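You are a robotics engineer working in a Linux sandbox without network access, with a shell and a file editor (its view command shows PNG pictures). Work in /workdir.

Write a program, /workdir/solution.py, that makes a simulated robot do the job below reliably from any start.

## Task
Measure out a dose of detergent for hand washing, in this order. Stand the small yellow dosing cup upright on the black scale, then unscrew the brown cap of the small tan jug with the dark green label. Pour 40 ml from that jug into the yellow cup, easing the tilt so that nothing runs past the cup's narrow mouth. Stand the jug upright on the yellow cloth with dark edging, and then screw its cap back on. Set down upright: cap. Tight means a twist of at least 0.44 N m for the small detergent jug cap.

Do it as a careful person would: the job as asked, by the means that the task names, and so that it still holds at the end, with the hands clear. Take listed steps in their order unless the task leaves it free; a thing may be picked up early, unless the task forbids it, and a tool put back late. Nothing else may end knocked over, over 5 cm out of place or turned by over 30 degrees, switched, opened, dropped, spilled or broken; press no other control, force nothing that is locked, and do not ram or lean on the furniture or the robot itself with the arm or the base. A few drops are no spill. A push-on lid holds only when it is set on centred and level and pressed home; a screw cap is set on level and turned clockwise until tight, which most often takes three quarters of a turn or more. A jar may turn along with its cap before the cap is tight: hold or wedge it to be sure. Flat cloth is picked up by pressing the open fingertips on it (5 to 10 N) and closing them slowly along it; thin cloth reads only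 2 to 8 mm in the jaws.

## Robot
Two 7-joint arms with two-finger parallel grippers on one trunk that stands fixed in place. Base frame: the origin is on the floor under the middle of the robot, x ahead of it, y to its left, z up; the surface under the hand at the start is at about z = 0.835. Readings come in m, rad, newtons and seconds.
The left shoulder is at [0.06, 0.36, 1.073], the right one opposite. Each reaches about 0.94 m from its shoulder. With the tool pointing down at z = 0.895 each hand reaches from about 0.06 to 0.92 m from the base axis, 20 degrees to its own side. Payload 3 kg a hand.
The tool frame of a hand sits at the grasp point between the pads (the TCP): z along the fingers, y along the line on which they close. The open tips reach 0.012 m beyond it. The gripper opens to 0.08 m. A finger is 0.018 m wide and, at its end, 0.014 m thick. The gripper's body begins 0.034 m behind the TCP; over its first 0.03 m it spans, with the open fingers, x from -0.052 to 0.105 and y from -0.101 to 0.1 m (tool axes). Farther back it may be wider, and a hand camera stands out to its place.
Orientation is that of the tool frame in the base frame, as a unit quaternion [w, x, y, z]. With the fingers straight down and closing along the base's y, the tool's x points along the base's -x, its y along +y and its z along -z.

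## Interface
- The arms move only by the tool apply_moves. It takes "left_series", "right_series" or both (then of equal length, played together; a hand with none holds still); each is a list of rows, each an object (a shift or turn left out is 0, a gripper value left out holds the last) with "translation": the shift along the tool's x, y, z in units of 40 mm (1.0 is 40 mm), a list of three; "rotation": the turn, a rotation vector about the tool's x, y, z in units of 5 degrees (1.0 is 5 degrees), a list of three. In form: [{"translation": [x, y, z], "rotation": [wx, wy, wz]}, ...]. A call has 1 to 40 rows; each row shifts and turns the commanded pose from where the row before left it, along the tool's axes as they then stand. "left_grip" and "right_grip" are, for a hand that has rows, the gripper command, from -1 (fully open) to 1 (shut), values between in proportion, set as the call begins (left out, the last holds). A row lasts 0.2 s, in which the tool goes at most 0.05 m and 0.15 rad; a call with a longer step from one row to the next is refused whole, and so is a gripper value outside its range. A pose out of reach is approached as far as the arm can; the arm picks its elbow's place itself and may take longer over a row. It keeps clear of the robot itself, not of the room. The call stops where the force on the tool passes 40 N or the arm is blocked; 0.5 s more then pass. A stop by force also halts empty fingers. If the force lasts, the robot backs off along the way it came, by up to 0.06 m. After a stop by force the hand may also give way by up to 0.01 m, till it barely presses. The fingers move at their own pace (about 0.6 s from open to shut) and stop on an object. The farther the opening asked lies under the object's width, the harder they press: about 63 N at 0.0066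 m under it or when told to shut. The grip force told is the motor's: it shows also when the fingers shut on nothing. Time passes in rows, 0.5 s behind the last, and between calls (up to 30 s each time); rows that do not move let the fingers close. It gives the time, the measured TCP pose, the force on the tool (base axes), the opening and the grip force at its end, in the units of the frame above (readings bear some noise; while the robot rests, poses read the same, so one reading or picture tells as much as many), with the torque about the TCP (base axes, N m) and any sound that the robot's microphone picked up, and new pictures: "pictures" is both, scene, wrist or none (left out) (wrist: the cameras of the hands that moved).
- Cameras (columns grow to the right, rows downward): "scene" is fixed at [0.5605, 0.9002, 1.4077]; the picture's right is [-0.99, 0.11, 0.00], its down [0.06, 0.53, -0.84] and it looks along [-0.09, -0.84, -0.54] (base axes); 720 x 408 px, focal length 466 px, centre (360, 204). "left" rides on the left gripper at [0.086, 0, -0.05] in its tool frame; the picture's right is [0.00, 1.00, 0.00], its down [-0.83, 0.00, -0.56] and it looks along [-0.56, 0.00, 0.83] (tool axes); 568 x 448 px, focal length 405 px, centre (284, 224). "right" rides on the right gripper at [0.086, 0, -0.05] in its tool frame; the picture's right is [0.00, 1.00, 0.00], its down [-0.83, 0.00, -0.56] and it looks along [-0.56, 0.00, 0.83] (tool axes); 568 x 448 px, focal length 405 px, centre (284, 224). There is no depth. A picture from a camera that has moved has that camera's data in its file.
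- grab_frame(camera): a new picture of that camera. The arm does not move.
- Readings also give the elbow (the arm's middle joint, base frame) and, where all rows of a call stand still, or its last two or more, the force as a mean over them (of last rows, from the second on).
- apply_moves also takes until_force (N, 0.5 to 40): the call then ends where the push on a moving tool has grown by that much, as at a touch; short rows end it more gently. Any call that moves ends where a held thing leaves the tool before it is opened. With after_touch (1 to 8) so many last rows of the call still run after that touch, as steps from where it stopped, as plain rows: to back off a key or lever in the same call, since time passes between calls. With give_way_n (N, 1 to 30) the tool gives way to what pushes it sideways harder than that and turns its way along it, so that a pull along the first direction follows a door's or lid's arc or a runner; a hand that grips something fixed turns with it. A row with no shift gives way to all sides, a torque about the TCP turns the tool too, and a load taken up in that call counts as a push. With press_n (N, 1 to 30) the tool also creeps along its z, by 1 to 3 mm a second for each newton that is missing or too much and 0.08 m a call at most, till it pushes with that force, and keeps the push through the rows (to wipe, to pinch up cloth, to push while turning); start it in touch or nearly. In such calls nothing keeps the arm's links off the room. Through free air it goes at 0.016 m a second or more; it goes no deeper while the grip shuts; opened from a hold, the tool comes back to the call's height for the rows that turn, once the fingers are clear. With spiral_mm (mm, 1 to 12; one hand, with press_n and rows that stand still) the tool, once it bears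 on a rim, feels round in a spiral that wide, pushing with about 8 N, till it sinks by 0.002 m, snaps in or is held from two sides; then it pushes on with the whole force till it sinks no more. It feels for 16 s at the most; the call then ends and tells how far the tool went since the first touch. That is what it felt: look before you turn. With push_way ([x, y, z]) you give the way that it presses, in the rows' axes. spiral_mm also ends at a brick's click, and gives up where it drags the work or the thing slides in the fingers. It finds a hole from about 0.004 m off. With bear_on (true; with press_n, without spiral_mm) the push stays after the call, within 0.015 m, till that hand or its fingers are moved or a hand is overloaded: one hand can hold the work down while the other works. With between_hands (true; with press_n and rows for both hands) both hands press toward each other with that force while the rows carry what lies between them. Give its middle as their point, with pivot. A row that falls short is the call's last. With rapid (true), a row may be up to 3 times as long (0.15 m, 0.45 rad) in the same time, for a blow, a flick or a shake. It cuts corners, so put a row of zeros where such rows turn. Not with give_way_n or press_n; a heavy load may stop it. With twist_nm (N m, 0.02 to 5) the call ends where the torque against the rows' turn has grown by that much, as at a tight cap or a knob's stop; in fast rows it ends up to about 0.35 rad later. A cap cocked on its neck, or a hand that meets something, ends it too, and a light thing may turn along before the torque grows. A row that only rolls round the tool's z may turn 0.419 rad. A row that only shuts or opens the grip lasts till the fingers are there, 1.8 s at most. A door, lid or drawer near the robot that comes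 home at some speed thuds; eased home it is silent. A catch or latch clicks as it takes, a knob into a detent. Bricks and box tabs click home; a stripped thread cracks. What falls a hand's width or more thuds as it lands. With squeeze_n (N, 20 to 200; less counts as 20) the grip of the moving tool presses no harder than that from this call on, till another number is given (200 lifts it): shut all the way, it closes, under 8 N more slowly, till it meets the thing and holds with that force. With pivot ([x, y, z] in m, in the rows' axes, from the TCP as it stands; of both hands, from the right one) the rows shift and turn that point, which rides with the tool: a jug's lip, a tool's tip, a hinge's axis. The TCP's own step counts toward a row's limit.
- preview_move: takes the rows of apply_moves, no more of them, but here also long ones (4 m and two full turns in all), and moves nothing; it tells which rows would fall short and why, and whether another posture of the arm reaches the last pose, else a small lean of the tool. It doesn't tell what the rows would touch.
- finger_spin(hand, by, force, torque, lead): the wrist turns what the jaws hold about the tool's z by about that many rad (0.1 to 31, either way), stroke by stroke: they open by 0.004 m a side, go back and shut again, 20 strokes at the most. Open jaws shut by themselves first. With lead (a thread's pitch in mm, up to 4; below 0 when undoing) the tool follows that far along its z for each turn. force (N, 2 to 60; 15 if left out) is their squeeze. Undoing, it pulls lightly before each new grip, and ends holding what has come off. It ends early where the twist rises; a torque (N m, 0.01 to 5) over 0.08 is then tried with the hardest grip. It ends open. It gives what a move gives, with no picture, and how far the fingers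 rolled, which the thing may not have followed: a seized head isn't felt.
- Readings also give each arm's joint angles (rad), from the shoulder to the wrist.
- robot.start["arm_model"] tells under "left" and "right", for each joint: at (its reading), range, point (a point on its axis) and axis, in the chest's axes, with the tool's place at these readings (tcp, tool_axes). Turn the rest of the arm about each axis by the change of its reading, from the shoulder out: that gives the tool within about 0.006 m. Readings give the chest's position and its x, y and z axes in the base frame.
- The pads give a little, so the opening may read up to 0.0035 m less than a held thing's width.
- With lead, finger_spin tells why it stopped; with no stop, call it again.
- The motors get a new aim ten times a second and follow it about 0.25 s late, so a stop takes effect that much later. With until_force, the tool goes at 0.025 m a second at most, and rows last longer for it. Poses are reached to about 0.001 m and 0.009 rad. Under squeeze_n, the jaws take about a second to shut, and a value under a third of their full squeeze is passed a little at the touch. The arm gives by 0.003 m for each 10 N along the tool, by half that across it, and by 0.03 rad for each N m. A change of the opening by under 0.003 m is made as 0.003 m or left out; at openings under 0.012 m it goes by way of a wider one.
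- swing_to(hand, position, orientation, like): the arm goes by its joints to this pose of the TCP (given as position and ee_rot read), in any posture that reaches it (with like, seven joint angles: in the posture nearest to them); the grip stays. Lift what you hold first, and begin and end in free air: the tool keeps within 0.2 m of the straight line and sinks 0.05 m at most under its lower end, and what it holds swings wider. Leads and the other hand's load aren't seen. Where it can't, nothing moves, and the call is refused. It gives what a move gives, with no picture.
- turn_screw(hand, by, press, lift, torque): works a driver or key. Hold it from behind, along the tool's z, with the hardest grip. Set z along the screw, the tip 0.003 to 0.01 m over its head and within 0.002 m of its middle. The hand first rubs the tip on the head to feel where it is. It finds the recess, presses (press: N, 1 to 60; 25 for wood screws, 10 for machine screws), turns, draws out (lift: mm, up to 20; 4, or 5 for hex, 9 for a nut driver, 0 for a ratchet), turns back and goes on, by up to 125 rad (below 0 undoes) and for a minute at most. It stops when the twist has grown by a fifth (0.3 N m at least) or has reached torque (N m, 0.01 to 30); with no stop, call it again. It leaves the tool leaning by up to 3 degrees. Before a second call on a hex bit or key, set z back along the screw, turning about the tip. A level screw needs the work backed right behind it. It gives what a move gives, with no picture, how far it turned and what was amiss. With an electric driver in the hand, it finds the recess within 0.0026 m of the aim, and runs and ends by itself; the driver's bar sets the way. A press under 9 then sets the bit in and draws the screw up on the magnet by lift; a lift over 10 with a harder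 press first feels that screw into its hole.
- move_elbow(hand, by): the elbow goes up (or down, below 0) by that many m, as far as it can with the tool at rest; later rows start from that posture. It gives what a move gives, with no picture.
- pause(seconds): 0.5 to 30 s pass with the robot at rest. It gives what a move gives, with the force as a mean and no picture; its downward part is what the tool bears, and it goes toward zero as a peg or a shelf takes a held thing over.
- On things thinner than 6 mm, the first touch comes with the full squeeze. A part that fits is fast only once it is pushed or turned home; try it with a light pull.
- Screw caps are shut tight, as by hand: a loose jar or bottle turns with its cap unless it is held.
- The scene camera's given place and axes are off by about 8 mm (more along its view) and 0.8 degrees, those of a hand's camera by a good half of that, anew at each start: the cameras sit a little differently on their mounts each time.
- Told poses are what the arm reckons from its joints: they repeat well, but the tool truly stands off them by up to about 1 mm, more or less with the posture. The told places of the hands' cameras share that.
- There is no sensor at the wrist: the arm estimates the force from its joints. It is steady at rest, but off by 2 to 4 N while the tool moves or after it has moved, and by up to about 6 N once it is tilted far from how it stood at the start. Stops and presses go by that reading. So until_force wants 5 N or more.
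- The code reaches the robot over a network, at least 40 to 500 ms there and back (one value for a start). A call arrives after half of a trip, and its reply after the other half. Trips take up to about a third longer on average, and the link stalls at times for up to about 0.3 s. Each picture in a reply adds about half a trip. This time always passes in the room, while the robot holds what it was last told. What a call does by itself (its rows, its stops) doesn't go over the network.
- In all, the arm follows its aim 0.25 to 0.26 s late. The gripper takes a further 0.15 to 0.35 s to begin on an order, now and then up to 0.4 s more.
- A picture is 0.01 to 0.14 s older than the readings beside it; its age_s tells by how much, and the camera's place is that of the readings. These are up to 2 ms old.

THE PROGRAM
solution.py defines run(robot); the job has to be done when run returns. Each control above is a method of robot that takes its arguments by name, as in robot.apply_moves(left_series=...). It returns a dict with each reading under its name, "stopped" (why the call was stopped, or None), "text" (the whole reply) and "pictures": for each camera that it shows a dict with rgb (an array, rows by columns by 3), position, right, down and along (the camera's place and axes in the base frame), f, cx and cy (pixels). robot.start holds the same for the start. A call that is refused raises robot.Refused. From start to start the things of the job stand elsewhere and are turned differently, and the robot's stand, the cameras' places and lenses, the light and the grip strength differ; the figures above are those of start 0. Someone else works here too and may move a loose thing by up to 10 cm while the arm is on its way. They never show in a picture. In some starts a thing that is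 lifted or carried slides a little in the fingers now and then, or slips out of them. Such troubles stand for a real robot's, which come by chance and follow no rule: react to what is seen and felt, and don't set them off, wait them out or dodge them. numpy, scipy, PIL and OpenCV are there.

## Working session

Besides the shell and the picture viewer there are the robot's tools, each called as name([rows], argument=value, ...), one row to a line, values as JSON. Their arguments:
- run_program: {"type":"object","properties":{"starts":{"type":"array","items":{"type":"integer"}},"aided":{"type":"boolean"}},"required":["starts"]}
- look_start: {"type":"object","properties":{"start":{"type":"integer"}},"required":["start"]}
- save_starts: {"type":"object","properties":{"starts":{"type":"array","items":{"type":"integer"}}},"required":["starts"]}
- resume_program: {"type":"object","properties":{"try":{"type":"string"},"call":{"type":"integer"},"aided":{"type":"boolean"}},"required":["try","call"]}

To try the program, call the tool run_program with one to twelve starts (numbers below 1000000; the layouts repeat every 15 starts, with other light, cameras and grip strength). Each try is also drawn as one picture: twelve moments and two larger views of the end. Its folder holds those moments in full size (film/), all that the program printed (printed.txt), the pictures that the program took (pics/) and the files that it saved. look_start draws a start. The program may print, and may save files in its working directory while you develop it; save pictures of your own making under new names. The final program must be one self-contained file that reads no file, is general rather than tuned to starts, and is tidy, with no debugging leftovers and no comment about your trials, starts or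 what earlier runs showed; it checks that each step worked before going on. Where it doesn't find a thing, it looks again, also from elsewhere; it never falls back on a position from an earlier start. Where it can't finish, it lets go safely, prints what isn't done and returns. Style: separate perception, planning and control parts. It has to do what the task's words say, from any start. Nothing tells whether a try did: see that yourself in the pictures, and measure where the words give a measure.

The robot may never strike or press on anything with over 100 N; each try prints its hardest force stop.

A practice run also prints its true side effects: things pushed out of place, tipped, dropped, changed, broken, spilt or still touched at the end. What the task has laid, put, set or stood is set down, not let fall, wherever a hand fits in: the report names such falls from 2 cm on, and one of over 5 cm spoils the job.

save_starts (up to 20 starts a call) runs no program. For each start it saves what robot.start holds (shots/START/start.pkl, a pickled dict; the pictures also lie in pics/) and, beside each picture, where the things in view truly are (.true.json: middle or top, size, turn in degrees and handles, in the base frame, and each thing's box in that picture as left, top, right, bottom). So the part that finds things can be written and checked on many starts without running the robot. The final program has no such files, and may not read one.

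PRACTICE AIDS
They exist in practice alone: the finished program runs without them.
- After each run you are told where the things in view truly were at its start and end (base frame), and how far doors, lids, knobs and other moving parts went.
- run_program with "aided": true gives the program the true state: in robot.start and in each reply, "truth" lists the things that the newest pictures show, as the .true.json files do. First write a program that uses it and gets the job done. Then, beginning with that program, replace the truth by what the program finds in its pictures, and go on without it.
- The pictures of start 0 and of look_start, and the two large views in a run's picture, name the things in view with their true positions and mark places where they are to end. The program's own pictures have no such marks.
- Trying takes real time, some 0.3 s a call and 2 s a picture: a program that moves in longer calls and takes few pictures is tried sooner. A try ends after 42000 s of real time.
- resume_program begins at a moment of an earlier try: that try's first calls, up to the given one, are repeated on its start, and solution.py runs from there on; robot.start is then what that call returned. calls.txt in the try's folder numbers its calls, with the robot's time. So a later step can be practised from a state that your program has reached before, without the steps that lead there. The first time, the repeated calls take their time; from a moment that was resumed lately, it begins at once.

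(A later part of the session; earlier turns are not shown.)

```bash
cd /workdir/dev; cat p7_job.py
```

```text
DOSE_ML, DOSE_SLACK_ML, GRAMS_PER_ML = 40, 3, 1.05
CAP_TWIST = 0.6  # N m, a safe way past tight
THREAD_MM = 3
ATTEMPTS = 5


class Job:
    """The steps of the job. Each looks at how things stand, so it can be begun again after a trouble."""

    def __init__(self, robot):
        self.left, self.right = Arm(robot, "left"), Arm(robot, "right")
        self.scale = Thing("scale", SCALE_LOOK)
        self.jug = Thing("jug", SHUT_JUG_LOOK, SHUT_JUG_GRIP)
        self.cup = Thing("cup", CUP_LOOK, CUP_GRIP, side_lean=86)
        self.cap = Thing("cap", CAP_LOOK, CAP_GRIP, side_lean=100)
        self.cloth = None
        self.reader = DisplayReader()
        self.dosing, self.tilt = None, 0

    # ------------------------------------------------------------------------ looking

    def room_for(self, thing):
        things = [self.jug, self.cup] + [self.cap] * (not self.cap_is_on)
        return Room(self.scale.pose, self.cloth, [other for other in things if other is not thing and other.located])

    def make_way_for(self, arm):
        """Park the other hand, unless it holds the jug."""
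        other = self.right if arm is self.left else self.left
        if other.held is not self.jug:
            other.park()

    def search(self, arm, name, last, finder):
        """Look about the place where a thing was last, then along the counter. Gives the find and the pictures."""
        self.make_way_for(arm)
        for place in ([last.p, last.p] if last else []) + SEARCH_PLACES[arm.side]:
            views = [arm.look_from(pose) for pose in looks_around(arm.side, place, bool(arm.held))]
            found = finder(views, place, 0.2)
            if found:
                return found, views
        raise Trouble(f"the {name} wasn't found")

    def seek(self, arm, thing):
        thing.pose, views = self.search(arm, thing.name, thing.pose, lambda views, *area: find(views, thing, *area))
        thing.located = True
        return views

    def seek_cloth(self):
        self.cloth, _ = self.search(self.right, "cloth", self.cloth, find_cloth)

    def locate(self, arm, thing):
        """Make sure that a thing's pose is known; the scale is checked in the same pictures as the cup."""
        if not thing.located:
            views = self.seek(arm, thing)
            if thing is self.cup and views[1].shows(self.scale.pose(PAN_AT), 80) and not self.recognise(views, self.scale):
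                self.seek(arm, self.scale)
        if thing is self.jug and thing.pose.lean > 20:
            raise Trouble("the jug doesn't stand upright")

    @staticmethod
    def recognise(views, thing, spread=None):
        """Make a thing's pose exact; gives whether it is seen about where it should be."""
        seen = confirm(views, thing.look, thing.pose, level_spread(thing, thing.pose) if spread is None else spread)
        thing.pose, thing.located = seen or thing.pose, seen is not None
        return thing.located

    def close_in(self, arm, thing, plan):
        """Go toward a grip and keep looking at the thing on the way. Gives the last stretch, for the thing as it then lies."""
        for _ in range(4):
            self.locate(arm, thing)
            hovers, stretch = ([thing.pose.inv() @ pose for pose in poses] for poses in plan())
            for hover in hovers:
                (arm.travel if hover is hovers[0] else arm.move)(thing.pose @ hover)
                if not self.recognise([arm.look()], thing):
                    break
            else:
                return [thing.pose @ pose for pose in stretch]
            arm.withdraw()
        raise Trouble(f"the {thing.name} couldn't be made out from near by")

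    def look_at_neck(self):
        """Make the jug's pose exact, and that of the cap if it sits on the neck."""
        jug, cap = self.jug, self.cap
        views = [self.right.look_from(on_axis(jug.pose, SHUT_JUG_GRIP.z + height, azimuth)) for height, azimuth in ((0.11, 65), (0.08, 5))]
        on_neck = None if cap.holder else confirm(views, CAP_LOOK, jug.pose @ Pose(CAP_SEAT * UP), SITS_ON_NECK)
        cap.located = bool(cap.holder or on_neck)
        if on_neck:
            cap.pose = on_neck
            for view in views:
                view.cover(CAP, on_neck)
        seen = confirm(views, OPEN_JUG_LOOK, jug.pose, STANDS_LEANING)
        if seen is None:
            self.release_jug()
            raise Trouble("the jug isn't where the left hand should hold it")
        jug.pose = seen
        self.note_cap(on_neck is not None)

    @property
    def cap_is_on(self):
        return self.jug.look is SHUT_JUG_LOOK

    def note_cap(self, is_on):
        self.jug.look, self.jug.grip = (SHUT_JUG_LOOK, SHUT_JUG_GRIP) if is_on else (OPEN_JUG_LOOK, OPEN_JUG_GRIP)

    def cap_sits_within(self, height):
        """Whether the cap was seen level on the neck, at most this far above its seat."""
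        on_jug = self.jug.pose.inv() @ self.cap.pose
        return on_jug.p[2] < CAP_SEAT + height and on_jug.lean < 8

    # ------------------------------------------------------------------------ handling the cup and the cap

    def hand_for(self, thing, usual):
        """The usual hand, unless the other gets at the thing much better. If it holds the jug, it sets that down."""
        room = self.room_for(thing)
        arm = min((self.left, self.right), key=lambda arm: plan_pick(thing, arm.side, room)[1] + 4 * (arm is not usual))
        if arm.held:
            arm.put_down()
            self.jug.located = False
        return arm

    def fetch(self, arm, thing):
        self.make_way_for(arm)
        way = self.close_in(arm, thing, lambda: approach_along(plan_pick(thing, arm.side, self.room_for(thing))[0]))
        arm.take(thing, way, thing.grip)

    def set_down(self, arm, place):
        thing, room = arm.held, self.room_for(arm.held)
        put = plan_put(thing, place, arm.side, room)
        level = max(arm.pose.p[2], put.p[2]) + 0.018
        across = arm.pose.at_height(level), put.at_height(level)
        if room.is_open_between(*across):
            arm.move(*across, put.raised(0.018), pace=CARRY)
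        else:
            arm.travel(put.raised(0.018))
        if abs(tool_angles(put)[1] - 90) < 25:
            arm.lower(put, force=5)
        else:
            arm.ease_to(put.raised(0.001))
        arm.withdraw()
        thing.located = False

    def stand(self, arm, thing, place):
        """Stand the cup or the cap upright on the place that a function gives, from wherever and however it lies."""
        for _ in range(5):
            if not thing.holder:
                self.locate(arm, thing)
                if stands_at(thing.pose, place()):
                    return
                self.fetch(self.hand_for(thing, arm) if thing is self.cap else arm, thing)
            self.set_down(thing.holder, place())
        raise Trouble(f"the {thing.name} wouldn't stay upright in its place")

    # ------------------------------------------------------------------------ handling the jug

    def jug_stands_at(self, place):
        return stands_at(self.jug.pose, place, 0.02) and abs(wrap(self.jug.pose.yaw - place.yaw)) < 8

    def bring_jug_to(self, place):
        """Carry and turn the jug by its top, in as many goes as the wrist needs."""
        left, jug = self.left, self.jug
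        for _ in range(4):
            if self.jug_stands_at(place):
                return
            self.make_way_for(left)
            left.take(jug, self.close_in(left, jug, lambda: approach_along(plan_top_grip(jug, place, self.room_for(jug)))), jug.grip)
            azimuth = tool_angles(left.pose)[0]
            swing = jug_swing(azimuth, jug.pose, place)
            turning = [on_axis(place, jug.grip.z, azimuth + share * swing) for share in (0, 0.5, 1)]
            level = max(left.pose.p[2], turning[0].p[2]) + 0.036
            left.move(left.pose.at_height(level), turning[0].at_height(level), *(pose.raised(0.02) for pose in turning[1:]), pace=CARRY)
            left.lower(turning[-1], force=7)
            left.withdraw()
            jug.pose = standing(jug.pose.p, place.p[2], jug.pose.yaw)
        raise Trouble("the jug couldn't be turned into place")

    def hold_jug(self, place=None):
        """Have the jug in the left hand by its flanks: at this place, or else wherever the hand can get at them."""
        left, jug = self.left, self.jug

        def is_ready():
            return self.jug_stands_at(place) if place else flanks_are_open(jug.pose, self.room_for(jug))

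        for _ in range(4):
            if left.grip is FLANK_GRIP:
                return
            self.make_way_for(left)
            self.locate(left, jug)
            if not is_ready():
                self.bring_jug_to(place or opening_place(self.scale.pose, self.cloth))
            way = self.close_in(left, jug, lambda: approach_flanks(jug.pose))
            if is_ready():
                left.take(jug, way, FLANK_GRIP)
        raise Trouble("the jug didn't stay where it could be held")

    def release_jug(self):
        self.make_way_for(self.left)
        self.left.withdraw()
        self.jug.located = False

    def carry_jug(self, goal, height):
        """Carry the jug by its flanks till it hangs this far above a goal."""
        if self.right.held:
            self.right.travel(cap_aside(self.cloth))
        route = [*jug_route(self.jug.pose, goal, self.cup.pose), goal.raised(height)]
        self.left.move(*(pose @ self.jug.in_holder.inv() for pose in route), pace=BRIMFUL)

    def lift_jug_aside(self):
        self.hold_jug()
        place = waiting_place(self.scale.pose)
        if self.jug.pose.gap(place.raised(0.018))[0] > 0.01:
            self.carry_jug(place, 0.018)

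    def tilt_to(self, *tilts):
        """Go through tilts. They go on from the goal of the last call, so that small steps add up."""
        left = self.left
        poses = [pouring_tool(tilt, self.cup.pose, self.scale.pose, self.jug.in_holder) for a, b in zip((self.tilt, *tilts), tilts)
                 for tilt in np.linspace(a, b, 1 + max(1, int(np.ceil(abs(b - a) / 2.6))))[1:]]
        start, self.tilt = left.goal if self.tilt and left.pose.gap(left.goal)[0] < 0.008 else left.pose, tilts[-1]
        stopped = left.follow(poses, TILTING, start)
        if stopped or left.pose.gap(left.goal)[0] > 0.008:
            self.tilt = self.jug.pose.lean
            raise Trouble(f"the jug didn't follow its tilt. {stopped}")

    # ------------------------------------------------------------------------ pouring

    def take_up_watch(self):
        """Put the right camera where it reads the scale."""
        for pose in watching_poses(self.scale.pose):
            with suppress(FellShort):
                self.right.travel(pose.shifted([-0.02, -0.1, 0]))
                self.right.move(pose)
            if self.reader.read(self.right.look(), self.scale.pose) is not None:
                return
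        self.scale.located = self.cup.located = False
        raise Trouble("the display can't be read")

    def weigh(self):
        """The weight once it has stopped rising, and the last picture."""
        last = None
        for _ in range(8):
            view = self.right.look()
            weight = self.reader.read(view, self.scale.pose)
            if None not in (weight, last) and last - weight in (0, 1):
                return weight, view
            last = weight
            self.left.wait(1.5)
        raise Trouble("the display doesn't come to rest")

    def aim_holds(self, view):
        """Whether the cup stands where it did and the jug sits in the jaws as it did; if it has slid, that is noted."""
        cup = confirm([view], CUP_LOOK, self.cup.pose, STANDS_ROUND)
        if cup is None or cup.apart(self.cup.pose) > 0.012:
            self.cup.located = False
            raise Trouble("the cup isn't seen where it was put")
        jug = confirm([view], OPEN_JUG_LOOK, self.jug.pose, IN_JAWS, self.left.pose)
        if jug is None or np.linalg.norm(jug(POUR_POINT) - self.jug.pose(POUR_POINT)) < 0.007 and jug.gap(self.jug.pose)[1] < 2.5:
            return True
        self.jug.pose = jug
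        return False

    def pour_on(self):
        """Ease the tilt up till the dose is near or something is amiss, then tilt back till the stream stops."""
        dosing = self.dosing
        while not dosing.is_near and dosing.tilt < dosing.LAST_TILT:
            self.tilt_to(dosing.next_tilt())
            view = self.right.look()
            weight = self.reader.read(view, self.scale.pose)
            if not dosing.is_plausible(weight):
                break
            dosing.note(weight)
            if not dosing.is_near and not self.aim_holds(view):
                break
        self.tilt_to(max(self.tilt - dosing.EASE_BACK, dosing.FIRST_TILT))

    def pour_stream(self):
        """Pour all but the last of the dose."""
        weight, view = self.weigh()
        dosing = self.dosing = self.dosing or Dosing(DOSE_ML * GRAMS_PER_ML, weight)
        for _ in range(8):
            dosing.note_rest(weight)
            if dosing.is_near:
                return
            dosing.fall_back()
            self.aim_holds(view)
            self.pour_on()
            weight, view = self.weigh()
        raise Trouble("the pour keeps being halted")

    def top_up(self):
        """Add the rest by dips that end by themselves, and weigh after each."""
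        dosing = self.dosing
        while not dosing.is_enough and dosing.tilt < dosing.LAST_TILT:
            self.tilt_to(*[dosing.tilt] * 4, dosing.tilt - dosing.EASE_BACK)
            weight, view = self.weigh()
            dosing.note_dip(weight)
            if not dosing.is_enough and not self.aim_holds(view):
                dosing.fall_back()

    # ------------------------------------------------------------------------ handling the cap on the neck

    def grip_cap_on_neck(self):
        crown = Pose(self.cap.pose(CAP_GRIP.z * UP), self.jug.pose.R)
        self.right.shut_on("cap", approach_along(on_axis(crown, 0, 5))[1], SHUT_JUG_GRIP)

    def take_cap_off(self):
        right, cap = self.right, self.cap
        self.grip_cap_on_neck()
        if not any("come off" in right.spin(-9, torque=1.5, lead_mm=-THREAD_MM) for _ in range(3)):
            raise Trouble("the cap didn't come off")
        cap.pose = right.pose @ Pose(CAP_GRIP.z * UP, tool_axes(0))
        right.note_hold(cap, CAP_GRIP)
        right.play([{}], right_grip=1, squeeze_n=CAP_GRIP.squeeze)
        if not right.ease_to(backed_off(right.pose, 0.025), force=12):
            right.withdraw()
            raise Trouble("the cap still hangs on the neck")
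        self.note_cap(False)
        right.travel(cap_aside(self.cloth))

    def set_cap_on_neck(self):
        right, cap = self.right, self.cap
        self.look_at_neck()
        right.move(on_axis(self.jug.pose, NECK_TOP + 0.015, 5, cap.in_holder), within=0.002)
        right.lower(on_axis(self.jug.pose, CAP_SEAT + 0.004, 5, cap.in_holder))
        if not self.cap_sits_within(0.007):
            right.play([{}] * 3, press_n=8, spiral_mm=6, push_way=(-cap.in_holder.R[:, 2]).tolist())
        self.leave_cap_on_neck()

    def tighten_cap(self):
        self.grip_cap_on_neck()
        self.right.play([{}] * 3, press_n=8)
        if not any("rose to the torque" in self.right.spin(12, CAP_TWIST, THREAD_MM) for _ in range(3)):
            raise Trouble("the cap doesn't get tight")
        self.leave_cap_on_neck()

    def leave_cap_on_neck(self):
        self.right.withdraw()
        self.look_at_neck()
        if not self.cap_is_on:
            raise Trouble("the cap isn't seen on the neck")

    # ------------------------------------------------------------------------ the steps

    def survey(self):
        views = []
        for arm in (self.right, self.left):
            self.make_way_for(arm)
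            own = [arm.look_from(camera_at(*spot)) for spot in OVERVIEW[arm.side]]
            arm.camera.calibrate(own)
            views += own
        for thing in (self.scale, self.jug, self.cup):
            thing.pose = find(views, thing, *WORKSPACE)
            thing.located = thing.pose is not None
            if not thing.located:
                self.seek(self.left, thing)
        self.cloth = find_cloth(views, *WORKSPACE)
        if self.cloth is None:
            self.seek_cloth()

    def cup_onto_scale(self):
        self.make_way_for(self.left)
        self.stand(self.left, self.cup, lambda: Pose(self.scale.pose(PAN_AT)))

    def unscrew(self):
        if self.right.held:
            return
        self.hold_jug(opening_place(self.scale.pose, self.cloth))
        self.look_at_neck()
        if self.cap_is_on:
            self.take_cap_off()
        elif self.cap.pose is None:
            self.note_cap(True)
            raise Trouble("the cap isn't seen on the jug")

    def set_cap_aside(self):
        self.lift_jug_aside()
        self.stand(self.right, self.cap, lambda: cap_place(self.scale.pose, self.cloth))
        self.lift_jug_aside()

    def pour(self):
        for thing in (self.scale, self.cup):
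            self.locate(self.right, thing)
        if not stands_at(self.cup.pose, Pose(self.scale.pose(PAN_AT))):
            self.left.put_down()
            self.cup_onto_scale()
        self.lift_jug_aside()
        self.left.command("move_elbow", hand="left", by=0.15)
        self.tilt_to(Dosing.FIRST_TILT)
        self.take_up_watch()
        self.pour_stream()
        self.top_up()
        self.tilt_to(0)
        self.dosing.note_rest(self.weigh()[0])
        if self.dosing.poured < (DOSE_ML - DOSE_SLACK_ML) * GRAMS_PER_ML:
            raise Trouble(f"only {self.dosing.poured} g have come out")

    def jug_onto_cloth(self):
        """The cap is picked up first, since the jug would leave the hand no room for that."""
        left, right, jug = self.left, self.right, self.jug
        self.lift_jug_aside()
        self.seek_cloth()
        if not right.held:
            self.set_cap_aside()
            self.fetch(right, self.cap)
        place = resting_place(self.cloth)
        self.carry_jug(place, 0.018)
        left.lower(place @ jug.in_holder.inv(), force=7)
        left.open()
        self.look_at_neck()
        left.take(jug, [jug.pose @ SIDE_GRIP], FLANK_GRIP)
        if not self.jug_stands_at(place):
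            raise Trouble("the jug didn't stand upright on the cloth")

    def screw_cap_on(self):
        place = resting_place(self.cloth)
        if not self.right.held and self.jug_stands_at(place):
            self.hold_jug(place)
            self.look_at_neck()
        if not self.cap_is_on:
            if not (self.right.held and self.left.held and self.jug_stands_at(place)):
                self.jug_onto_cloth()
            self.set_cap_on_neck()
        if self.cap_sits_within(0.008):
            self.tighten_cap()
            if self.cap_sits_within(0.004):
                return
        self.take_cap_off()
        raise Trouble("the cap sat askew")

    def check_result(self):
        """See with free hands that jug and cup stand as they should, and put them right if they don't."""
        self.release_jug()
        self.locate(self.left, self.jug)
        self.bring_jug_to(resting_place(self.cloth))
        self.cup.located = False
        self.cup_onto_scale()

    # ------------------------------------------------------------------------ troubles

    def recover(self):
        """Bring the hands to a state from which any step can begin."""
        if self.left.grip is FLANK_GRIP and self.tilt:
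            self.tilt_to(0)
        self.tilt = 0
        if self.left.held is self.jug and self.left.grip is not FLANK_GRIP:
            self.left.put_down()
            self.jug.located = False
        for arm in (self.right, self.left):
            if not arm.held:
                arm.withdraw()

    def attempt(self, step):
        """Do a step, with new tries after troubles; gives whether it is done."""
        for count in range(ATTEMPTS):
            try:
                if count:
                    self.recover()
                step()
                return True
            except Trouble as trouble:
                print(f"Trouble: {trouble}")
        return False

    def let_go(self):
        """Set down whatever is still held, and take the hands away."""
        with suppress(Trouble):
            self.recover()
            self.make_way_for(self.left)
        for arm in (self.left, self.right):
            with suppress(Trouble):
                if arm.held is self.cap:
                    self.set_down(arm, cap_place(self.scale.pose, self.cloth))
            with suppress(Trouble):
                arm.put_down()
                arm.park()


def run(robot):
    job = Job(robot)
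    to_do = {
        "find the things": job.survey,
        "stand the cup on the scale": job.cup_onto_scale,
        "unscrew the cap": job.unscrew,
        "set the cap down upright": job.set_cap_aside,
        f"pour {DOSE_ML} ml": job.pour,
        "stand the jug on the cloth": job.jug_onto_cloth,
        "screw the cap back on": job.screw_cap_on,
        "check the result": job.check_result,
    }
    for name, step in list(to_do.items()):
        if not job.attempt(step):
            break
        del to_do[name]
    job.let_go()
    if job.dosing:
        poured = job.dosing.poured / GRAMS_PER_ML
        print(f"The scale shows {job.dosing.poured} g more than with the empty cup: {poured:.1f} ml.")
        if poured > DOSE_ML + DOSE_SLACK_ML:
            to_do[f"keep the dose to {DOSE_ML} ml"] = None
    print("Not done: " + "; ".join(to_do) + "." if to_do else "The job is done.")
```

```bash
cd /workdir/dev; cat p6_ctl.py; cat t10.py; cat build.sh; cat hook.py; ls /workdir; ls /workdir/runs 2>/dev/null | tail -40
```

```text
# ============================================================================ control

# A pace: metres and degrees a row at the most, and whether to ease in and out.
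Pace = namedtuple("Pace", "step angle eased")
FREE, NEAR, TOUCH = Pace(0.045, 8, False), Pace(0.02, 6, False), Pace(0.004, 1, False)
CARRY, BRIMFUL, TILTING = Pace(0.03, 8, True), Pace(0.025, 4, True), Pace(0.02, 4, False)
WRIST_MIDDLE = -0.785  # rad, the middle of the last joint's range
WRIST_SENSE = {"left": -1, "right": 1}  # how that joint runs as the tool rolls


class Trouble(Exception):
    """Something didn't work out; the step may be tried again."""


class FellShort(Trouble):
    """A hand didn't get to its goal."""


class Arm:
    """One arm with its gripper and its camera."""

    def __init__(self, robot, side):
        self.robot, self.side, self.readings = robot, side, robot.start
        self.camera = Camera()
        self.goal = self.pose  # of the last rows
        self.held = self.grip = self.held_gap = None

    def reading(self, name):
        return self.readings[f"{self.side}_{name}"]

    @property
    def pose(self):
        return Pose(self.reading("position"), Rotation.from_quat(np.roll(self.reading("ee_rot"), -1)).as_matrix())

    @property
    def gap(self):
        return self.reading("finger_gap")

    def command(self, control, **arguments):
        """Call the robot, and make sure that what is held is still there."""
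        try:
            self.readings = getattr(self.robot, control)(**arguments)
        except self.robot.Refused as refusal:
            raise Trouble(f"the robot refused {control}: {refusal}")
        stopped = self.readings["stopped"] or ""
        if self.held and (self.gap < self.held_gap - 0.008 or f"({self.side} hand): the held thing left" in stopped):
            lost = self.held
            self.note_hold(None)
            lost.located = False
            raise Trouble(f"the {lost.name} slipped out of the {self.side} hand")
        return stopped

    def play(self, rows, **options):
        """Play rows; gives why they were stopped, if they were."""
        for first in range(0, len(rows), 40):
            stopped = self.command("apply_moves", **{f"{self.side}_series": rows[first:first + 40]}, **options)
            if stopped:
                return stopped
        return ""

    def follow(self, poses, pace, start=None, unwind=None, **options):
        """Go through poses in straight lines. On the line to the pose unwind, the wrist rolls toward its middle."""
        rows, self.goal = [], poses[-1]
        for here, there in zip([start or self.pose, *poses], poses):
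            rows += rows_between(here, there, pace, self.roll_to_middle(there) if there is unwind else 0)
        return self.play(rows, **options)

    def roll_to_middle(self, goal):
        """The tool's roll in rad that would leave the wrist in the middle of its range at this goal."""
        sweep = wrap(bearing(goal.p - SHOULDERS[self.side]) - bearing(self.pose.p - SHOULDERS[self.side]))
        return np.radians(sweep) * goal.R[2, 2] - WRIST_SENSE[self.side] * (self.reading("joint angles")[6] - WRIST_MIDDLE)

    def move(self, *poses, pace=NEAR, within=0.004, unwind=None):
        """Go through poses and make sure of the last."""
        for _ in range(3):
            stopped = self.follow(poses, pace, unwind=unwind)
            distance, angle = self.pose.gap(poses[-1])
            if distance < within and angle < 2 or stopped or distance > 0.02 or angle > 10:
                break
            poses, pace, unwind = poses[-1:], NEAR, None
        if distance > 0.006 or angle > 3:
            raise FellShort(f"the {self.side} hand stopped {1000 * distance:.0f} mm and {angle:.0f} degrees short. {stopped}")

    def travel(self, goal):
        """Go to a pose by way of the free room over the things."""
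        if self.pose.gap(goal)[0] < 0.004 and self.pose.gap(goal)[1] < 2:
            return
        over = at_clear_height(self.side, goal)
        rise, sink = [at_clear_height(self.side, self.pose)] * is_low(self.pose), [goal] * is_low(goal)
        self.move(*rise, over, *sink, pace=CARRY if self.held else FREE, unwind=over)

    def park(self):
        self.travel(PARKED[self.side])

    def wait(self, seconds):
        self.command("pause", seconds=seconds)

    def look(self):
        """A picture from here. It also tells if a held thing has slid in the jaws; what that hides is disregarded."""
        view = View(self.robot.grab_frame(camera=self.side)["pictures"][self.side], self.camera, self.gap)
        if self.held:
            seen = confirm([view], self.held.look, self.held.pose, IN_JAWS, self.pose)
            if seen and has_slid(seen, self.held.pose):
                self.held.pose = seen
            view.cover(self.held.shape, self.held.pose)
        return view

    def look_from(self, pose):
        """A picture from this pose, or from as near to it as the arm gets."""
        with suppress(FellShort):
            self.travel(pose)
        return self.look()

    def ease_to(self, pose, force=8):
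        """Go slowly over a stretch that has to be free; gives whether it was."""
        for _ in range(2):
            self.follow([pose], TOUCH, until_force=force)
            if self.pose.gap(pose)[0] < 0.004:
                return True
        return False

    def lower(self, onto, force=6):
        """Go down to a pose, and past it if need be, till what is held bears on something."""
        for _ in range(4):
            before = self.pose
            if not self.follow([onto.raised(-0.025)], TOUCH, until_force=force):
                break
            if self.pose.p[2] < onto.p[2] + 0.004 or self.pose.gap(before)[0] < 0.003:
                return
        raise Trouble(f"the {self.held.name} found nothing to stand on")

    def shut_on(self, name, way, grip):
        """Go the last stretch to a grip and shut the jaws."""
        if len(way) > 1:
            self.move(*way[:-1], within=0.002)
        if not self.ease_to(way[-1]):
            raise Trouble(f"the {self.side} hand met something on its way to the {name}")
        self.play([{}], **{f"{self.side}_grip": 1}, squeeze_n=grip.squeeze)
        if not grip.narrowest < self.gap < grip.widest:
            raise Trouble(f"the {self.side} jaws shut to {1000 * self.gap:.0f} mm, which isn't the {name}")

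    def take(self, thing, way, grip):
        thing.located = False
        self.shut_on(thing.name, way, grip)
        thing.located = True
        self.note_hold(thing, grip)

    def note_hold(self, thing, grip=None):
        if self.held:
            self.held.pass_to(None)
        self.held, self.grip, self.held_gap = thing, grip, self.gap
        if thing:
            thing.pass_to(self)

    def open(self):
        self.note_hold(None)
        if self.gap < 0.075:
            self.play([{}], **{f"{self.side}_grip": -1})

    def withdraw(self):
        """Let go, draw back along the fingers and rise into the free room."""
        self.open()
        if is_low(self.pose):
            azimuth, dip = tool_angles(self.pose)
            back = backed_off(self.pose, 0.07)
            if self.follow([back, at_clear_height(self.side, Pose(back.p, tool_axes(azimuth, np.clip(dip, 65, 115))))], NEAR):
                raise Trouble(f"the {self.side} hand met something as it withdrew")

    def put_down(self):
        """Set what is held on whatever is under it."""
        if self.held:
            self.lower(self.pose.raised(COUNTER_Z - self.held.pose.p[2]))
        self.withdraw()

    def spin(self, by_rad, torque, lead_mm):
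        return self.command("finger_spin", hand=self.side, by=by_rad, force=60, torque=torque, lead=lead_mm)
exec(open('/workdir/dev/ds.py').read())
for r in sys.argv[1:]:
    L,view=load(r); C={n:x for n,name,a,x in L['calls']}; out=[]; R0=None
    for i,w,tl,t,sc in L['reads']:
        n=L['views'][i]['call']; prev=[C[k] for k in range(n-1,n-4,-1) if 'left_position' in C[k]][0]
        P=tool(prev,'left'); up=(P@SIDE_GRIP.inv()).lean
        out.append((t,tl,up,w))
    k=[j for j,o in enumerate(out) if o[3] and o[3]>17][0]-3; d=out[k][2]-out[k][1]
    print(r,'dt',np.round(np.median(np.diff([o[0] for o in out[k:]])),2),' '.join('%.2f/%.2f:%s'%(o[1],o[2]-d,o[3]) for o in out[k:]))
#!/bin/bash
# build.sh [log|final] [extra file]
cd /workdir; cat dev/p[0-9]_*.py > solution.py
case $1 in log) cat dev/hook.py $2 >> solution.py;; esac
python3 -c "import solution" && wc -l solution.py


# ---- dev hook
import pickle as _pk, traceback as _tb
_LOG=dict(views=[],events=[],calls=[]); _T={}
def _note(r):
    if isinstance(r.get('truth'),list):
        return {t['name']:t for t in r['truth'] if t['name'] in('dosing cap','small detergent jug','small detergent jug cap','powder scale','microfibre cloth')}
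    return {}
def _where(n=3): return [f.name for f in _tb.extract_stack() if f.filename.endswith('solution.py') and f.name not in('<module>','<listcomp>','<genexpr>','<lambda>','run','attempt','_where','_lookh','g','f','confirm','find','_check','command','play','follow')][-n:]
class _Rob:
    def __init__(s,r): s._r=r; s.start=r.start; s.Refused=r.Refused; s.n=0; s.t=0
    def __getattr__(s,name):
        def f(**k):
            r=getattr(s._r,name)(**k); s.n+=1; s.t=r.get('t',s.t)
            s.truth=_note(r); _T.update(s.truth)
            _LOG['calls'].append((s.n,name,{a:(len(b) if a.endswith('series') else b) for a,b in k.items()},{**{a:b for a,b in r.items() if a not in('pictures','truth','text')},'where':_where(9)}))
            odd={a:b for a,b in r.items() if 'sound' in a or 'hear' in a}
            if odd or (r.get('stopped') and 'until_force' not in k and name!='finger_spin'): print('  call',s.n,name,r.get('t'),r.get('stopped'),odd,_where())
            return r
        return f
_look=Arm.look
def _lookh(self):
    self._id=len(_LOG['views'])
    v=_look(self); v.id=self._id; v.truth=self.robot.truth
    _LOG['views'].append(dict(side=self.side,gap=v.gap,truth=v.truth,call=self.robot.n,step=_where(9),readings={a:b for a,b in self.readings.items() if a not in('pictures','truth','text')},covered=v.covered))
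    return v
Arm.look=_lookh
def _name(look): return [n for n in('CUP_LOOK','CAP_LOOK','OPEN_JUG_LOOK','SHUT_JUG_LOOK','SCALE_LOOK') if globals()[n] is look][0]
_MID={'CUP_LOOK':('dosing cap',[0,0,.0285]),'CAP_LOOK':('small detergent jug cap',[0,0,.021]),'SCALE_LOOK':('powder scale',[.085,0,.009])}
def _check(kind,name,views,r,args):
    ids=[getattr(v,'id',len(_LOG['views'])) for v in views]
    _LOG['events'].append((kind,name,ids,[(x.p,x.R) if isinstance(x,Pose) else x for x in args],r and (r.p,r.R),_where(9)))
    T={}
    for v in views: T.update(getattr(v,'truth',None) or _R.truth)
    key,mid=_MID.get(name,('small detergent jug',[.018,0,.088])); t=T.get(key)
    if r is None: print('  none:',kind,name,'v',ids[-1],_where(2),t and (t['centre'],t['tilt'])); return
    if t is None: return
    e=(r(np.array(mid))-t['centre'])*1e3; ey=0 if name[:3] in('CUP','CAP') or t['tilt']>20 else wrap(r.yaw-t['yaw']-90*('SCALE' in name))
    if np.linalg.norm(e)>(7 if 'aim_holds' in _where(9) else 3.5) or abs(ey)>4 or abs(r.lean-t['tilt'])>5: print('  off:',kind,name,'v',ids[-1],e.round(1).tolist(),round(float(ey),1),'lean',round(float(r.lean),1),t['tilt'],_where(2))
_find,_confirm,_fc=find,confirm,find_cloth
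def find(views,thing,*a):
    r=_find(views,thing,*a); _check('find',_name(thing.look),views,r,a); return r
def confirm(views,look,*a):
    r=_confirm(views,look,*a); _check('confirm',_name(look),views,r,a); return r
def find_cloth(views,*a):
    r=_fc(views,*a); t=_T.get('microfibre cloth'); _LOG['events'].append(('cloth','cloth',[v.id for v in views],a,r and (r.p,cv2.convexHull(r.points[:,:2].astype(np.float32))),_where(9)))
    if r is None or t and np.linalg.norm((r.p-t['centre'])[:2]-[-.02,.014])>0.006: print('  cloth',r and r.p.round(3),t and t['centre'])
    return r
_read=DisplayReader.read
def _readh(self,view,scale):
    r=_read(self,view,scale); _LOG.setdefault('reads',[]).append((view.id,r,_J.tilt,_R.t,(scale.p,scale.R))); return r
DisplayReader.read=_readh
_cal=Camera.calibrate
def _calh(self,views):
    r=_cal(self,views); _LOG.setdefault('cams',{})[_LOG['views'][views[0].id]['side']]=(self.mount.p,self.mount.R,self.white); return r
Camera.calibrate=_calh
_att=Job.attempt
def _atth(self,step):
    global _J; _J=self
    r=_att(self,step); _LOG.setdefault('steps',[]).append((step.__name__,_R.n,_R.t)); return r
Job.attempt=_atth
_run=run
def run(robot):
    global _R; _R=_Rob(robot)
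    try: _run(_R)
    finally:
        _pk.dump(_LOG,open('log.pkl','wb')); print('steps',[(n,round(t)) for _,n,t in _LOG.get('steps',[])])
dev
pics
runs
shots
solution.py
start0
view
011_start8
012_start0
012_start1
012_start11
012_start13
012_start2
012_start4
013_start0
013_start13
013_start2
013_start4
014_start1
014_start11
014_start13
014_start2
014_start3
014_start4
015_start2
016_start2
017_start2
018_start13
019_start10
019_start4
020_start4
021_start10
021_start4
022_start20
022_start21
022_start22
022_start23
022_start24
022_start27
023_start24
024_start24
025_start24
026_start24
027_start20
027_start21
027_start22
027_start23
```

```bash
cd /workdir/dev; python3 t10.py 027_start23 022_start23 027_start20 027_start21 027_start22 022_start20 022_start21 022_start22 022_start27; cat /workdir/runs/027_start23/printed.txt
```

```text
027_start23 dt 0.9 66.80/66.80:16 67.60/67.48:17 67.85/67.74:17 68.10/67.74:18 68.35/68.21:19 68.60/68.52:20 68.85/68.62:20 69.10/69.01:21 69.35/69.13:22 69.60/69.47:23 69.85/69.91:24 70.10/69.91:26 70.35/70.25:27 70.60/70.25:28 70.85/70.59:29 71.10/70.93:32 71.10/70.88:33 71.10/70.93:35 71.10/70.93:35 71.35/70.93:36 71.60/71.39:36 71.85/71.66:36 72.10/71.79:36 72.35/72.28:36 72.60/72.21:36 72.85/72.57:36 73.10/72.91:36 73.35/72.91:36 73.60/73.28:36 73.85/73.67:36 74.10/73.67:36 74.35/73.98:36 74.60/74.37:36 74.85/74.44:36 75.10/74.88:36 75.35/75.20:36 75.60/75.26:36 75.85/75.63:36 76.10/75.88:36 76.35/75.88:36 76.60/76.26:36 76.85/76.65:36 77.10/76.65:36 77.35/77.16:40 77.35/77.16:58 72.35/72.17:68 72.35/72.41:70 72.35/72.41:70 0.00/0.29:71 0.00/0.29:71
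022_start23 dt 0.9 67.60/67.60:16 68.40/68.14:17 68.65/68.55:17 68.90/68.89:18 69.15/68.91:20 69.40/69.28:19 69.65/69.79:20 69.90/69.69:22 70.15/70.06:23 70.40/70.06:24 70.65/70.47:25 70.90/70.84:27 70.90/70.84:28 71.15/70.84:30 71.15/70.84:31 71.40/71.18:32 71.65/71.64:33 71.90/71.71:36 71.90/71.71:37 71.90/71.71:37 72.15/72.12:37 72.40/72.12:37 72.65/72.49:37 72.90/72.87:37 73.15/72.90:37 73.40/73.17:37 73.65/73.68:38 73.90/73.63:42 73.90/73.63:44 73.90/73.54:47 73.90/73.63:49 73.40/73.29:50 73.40/73.29:52 72.90/72.96:53 72.40/72.32:55 66.40/66.45:58 66.40/66.45:58 0.00/0.08:59 0.00/0.24:59
027_start20 dt 1.0 77.20/77.20:16 78.00/77.91:16 78.80/78.87:17 79.05/79.00:19 79.30/79.50:19 79.55/79.82:21 79.80/80.00:23 79.80/80.00:24 80.05/80.29:25 80.30/80.45:26 80.55/80.73:29 80.55/80.73:31 80.55/80.73:33 80.55/80.73:34 80.55/80.73:34 80.80/80.90:35 81.05/81.30:35 81.30/81.43:37 81.55/81.76:39 81.55/81.76:41 81.55/81.76:41 81.80/81.76:41 82.05/82.21:42 82.30/82.45:45 82.30/82.34:49 77.30/77.48:50 77.30/77.59:51 77.30/77.59:51 80.55/80.67:51 80.80/81.14:52 75.80/76.03:54 75.80/76.18:55 75.80/76.18:55 75.80/76.23:56 75.80/76.23:56 76.00/76.48:58 76.00/76.27:59 76.00/76.27:59 0.00/0.29:59 0.00/0.38:59
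027_start21 dt 1.4 74.00/74.00:16 74.80/74.78:17 75.05/74.95:17 75.30/75.20:18 75.55/75.38:20 75.80/75.49:21 76.05/76.21:22 76.30/76.30:25 76.30/76.30:27 76.30/76.30:28 76.30/76.30:29 76.55/76.30:29 76.80/76.85:29 77.05/76.85:32 77.05/76.85:33 77.30/77.15:34 77.55/77.42:37 77.55/77.33:40 77.55/77.33:40 77.80/77.74:41 78.05/77.87:44 78.05/77.87:45 78.05/77.87:45 78.30/78.15:47 78.30/78.15:48 78.30/78.15:48 78.55/78.34:50 78.55/78.34:50 78.55/78.34:50 78.80/78.59:52 73.80/73.74:54 73.80/73.80:54 73.80/73.90:57 73.80/73.90:57 0.00/0.06:58 0.00/0.08:58
027_start22 dt 1.3 70.80/70.80:16 71.60/71.58:17 71.85/71.74:17 72.10/71.97:18 72.35/72.11:18 72.60/72.54:19 72.85/72.65:20 73.10/72.91:20 73.35/73.32:22 73.60/73.45:24 73.60/73.45:24 73.85/73.71:24 74.10/73.98:26 74.35/74.22:28 74.35/74.22:30 74.35/74.22:30 74.60/74.35:30 74.85/74.79:31 75.10/74.89:33 75.35/75.18:36 75.35/75.18:38 75.35/75.18:40 75.35/75.18:41 75.35/75.18:42 75.35/75.18:44 75.35/75.18:45 75.35/75.18:46 75.35/75.18:46 75.60/75.57:47 75.85/75.73:48 75.85/75.73:49 75.85/75.73:49 76.10/75.99:49 76.35/76.17:52 71.35/71.24:54 71.35/71.24:54 71.35/71.53:57 71.35/71.29:57 0.00/0.50:58 0.00/0.47:58
022_start20 dt 0.9 77.20/77.20:16 78.00/78.25:17 78.25/78.40:17 78.50/78.58:18 78.75/78.97:19 79.00/79.15:19 79.25/79.44:20 79.50/79.57:22 79.75/79.91:23 80.00/79.91:24 80.25/80.12:25 80.50/80.52:26 80.75/80.72:29 80.75/80.72:30 80.75/80.72:30 81.00/81.01:31 81.25/81.29:34 81.25/81.29:35 81.50/81.56:36 81.75/81.84:39 81.75/81.84:41 81.75/81.84:41 82.00/81.99:41 82.25/82.33:43 82.25/82.33:45 82.25/82.33:45 82.50/82.59:45 82.75/82.83:48 82.75/82.75:53 76.75/76.93:57 76.75/76.93:57 0.00/0.31:58 0.00/0.40:58
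022_start21 dt 1.4 71.60/71.60:16 72.40/72.46:16 73.20/73.08:17 73.45/73.64:18 73.70/73.79:19 73.95/74.04:21 74.20/74.26:22 74.45/74.36:24 74.45/74.36:27 74.45/74.36:28 74.45/74.36:28 74.70/74.65:28 74.95/75.32:29 75.20/75.32:32 75.20/75.32:35 75.20/75.32:37 75.20/75.32:37 75.45/75.32:37 75.70/75.50:37 75.95/76.31:40 75.95/76.31:43 75.95/76.27:46 75.95/76.27:48 75.95/76.27:50 75.45/75.60:52 74.95/75.16:53 74.45/74.70:55 68.45/68.73:55 68.45/68.79:55 72.70/72.95:55 72.95/72.92:56 72.95/72.92:56 73.20/73.21:56 73.45/73.34:56 73.70/73.52:56 73.95/74.30:56 74.20/74.30:56 74.45/74.45:56 74.70/74.72:56 74.95/75.15:57 68.95/69.28:57 68.95/69.28:57 0.00/0.17:58 0.00/0.29:58
022_start22 dt 1.3 71.05/71.05:17 71.30/71.32:17 71.55/71.56:17 71.80/71.86:18 72.05/72.09:18 72.30/72.81:19 72.55/72.77:19 72.80/72.83:20 73.05/73.11:21 73.30/73.25:22 73.55/73.53:23 73.80/73.90:24 74.05/74.10:25 74.30/74.34:27 74.55/74.63:28 74.80/74.78:30 74.80/74.78:31 75.05/75.01:32 75.30/75.25:34 75.30/75.44:37 75.30/75.44:37 75.55/75.44:37 75.80/75.83:38 76.05/75.98:42 76.05/75.98:42 76.30/76.40:44 76.30/76.40:46 76.30/76.40:46 76.55/76.55:46 76.80/76.79:50 76.30/76.41:55 70.30/70.46:57 70.30/70.56:58 70.30/70.56:58 0.00/0.25:58 0.00/0.37:58
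022_start27 dt 1.1 68.40/68.40:16 69.20/69.17:16 70.00/70.12:17 70.25/70.27:18 70.50/70.27:19 70.75/70.97:18 71.00/70.93:20 71.25/70.93:21 71.50/71.62:21 71.75/71.85:22 72.00/71.91:23 72.25/71.91:25 72.50/72.62:25 72.75/72.79:27 73.00/72.96:29 73.00/72.96:31 73.00/72.96:32 73.25/72.96:33 73.50/73.65:34 73.75/73.84:36 73.75/73.84:38 73.75/73.84:38 74.00/74.04:39 74.25/74.04:40 74.50/74.72:41 74.75/74.75:43 74.75/74.75:43 75.00/74.75:43 75.25/75.46:44 75.50/75.60:47 75.50/75.63:49 75.50/75.63:49 75.50/75.63:49 75.75/75.80:50 75.75/75.80:52 75.75/75.80:52 75.75/75.80:52 76.00/75.80:52 76.25/76.52:53 76.25/76.42:58 70.25/70.34:60 70.25/70.34:60 0.00/5.02:61 0.00/5.14:61
  none: confirm CUP_LOOK v 10 ['close_in', 'recognise'] ([0.576, 0.267, 0.864], 0)
  laid cup [0.584 0.239 0.886]
Trouble: harness
  put cup left [-120.   78.] lean 0
  laid cap [0.589 0.267 0.89 ]
Trouble: harness
  put cap right [25. 79.] lean 1
The scale shows 55 g more than with the empty cup: 52.4 ml.
Not done: keep the dose to 40 ml.
steps [(20, 24), (65, 101), (93, 183), (121, 238), (269, 327), (293, 374), (316, 442), (331, 465)]
```

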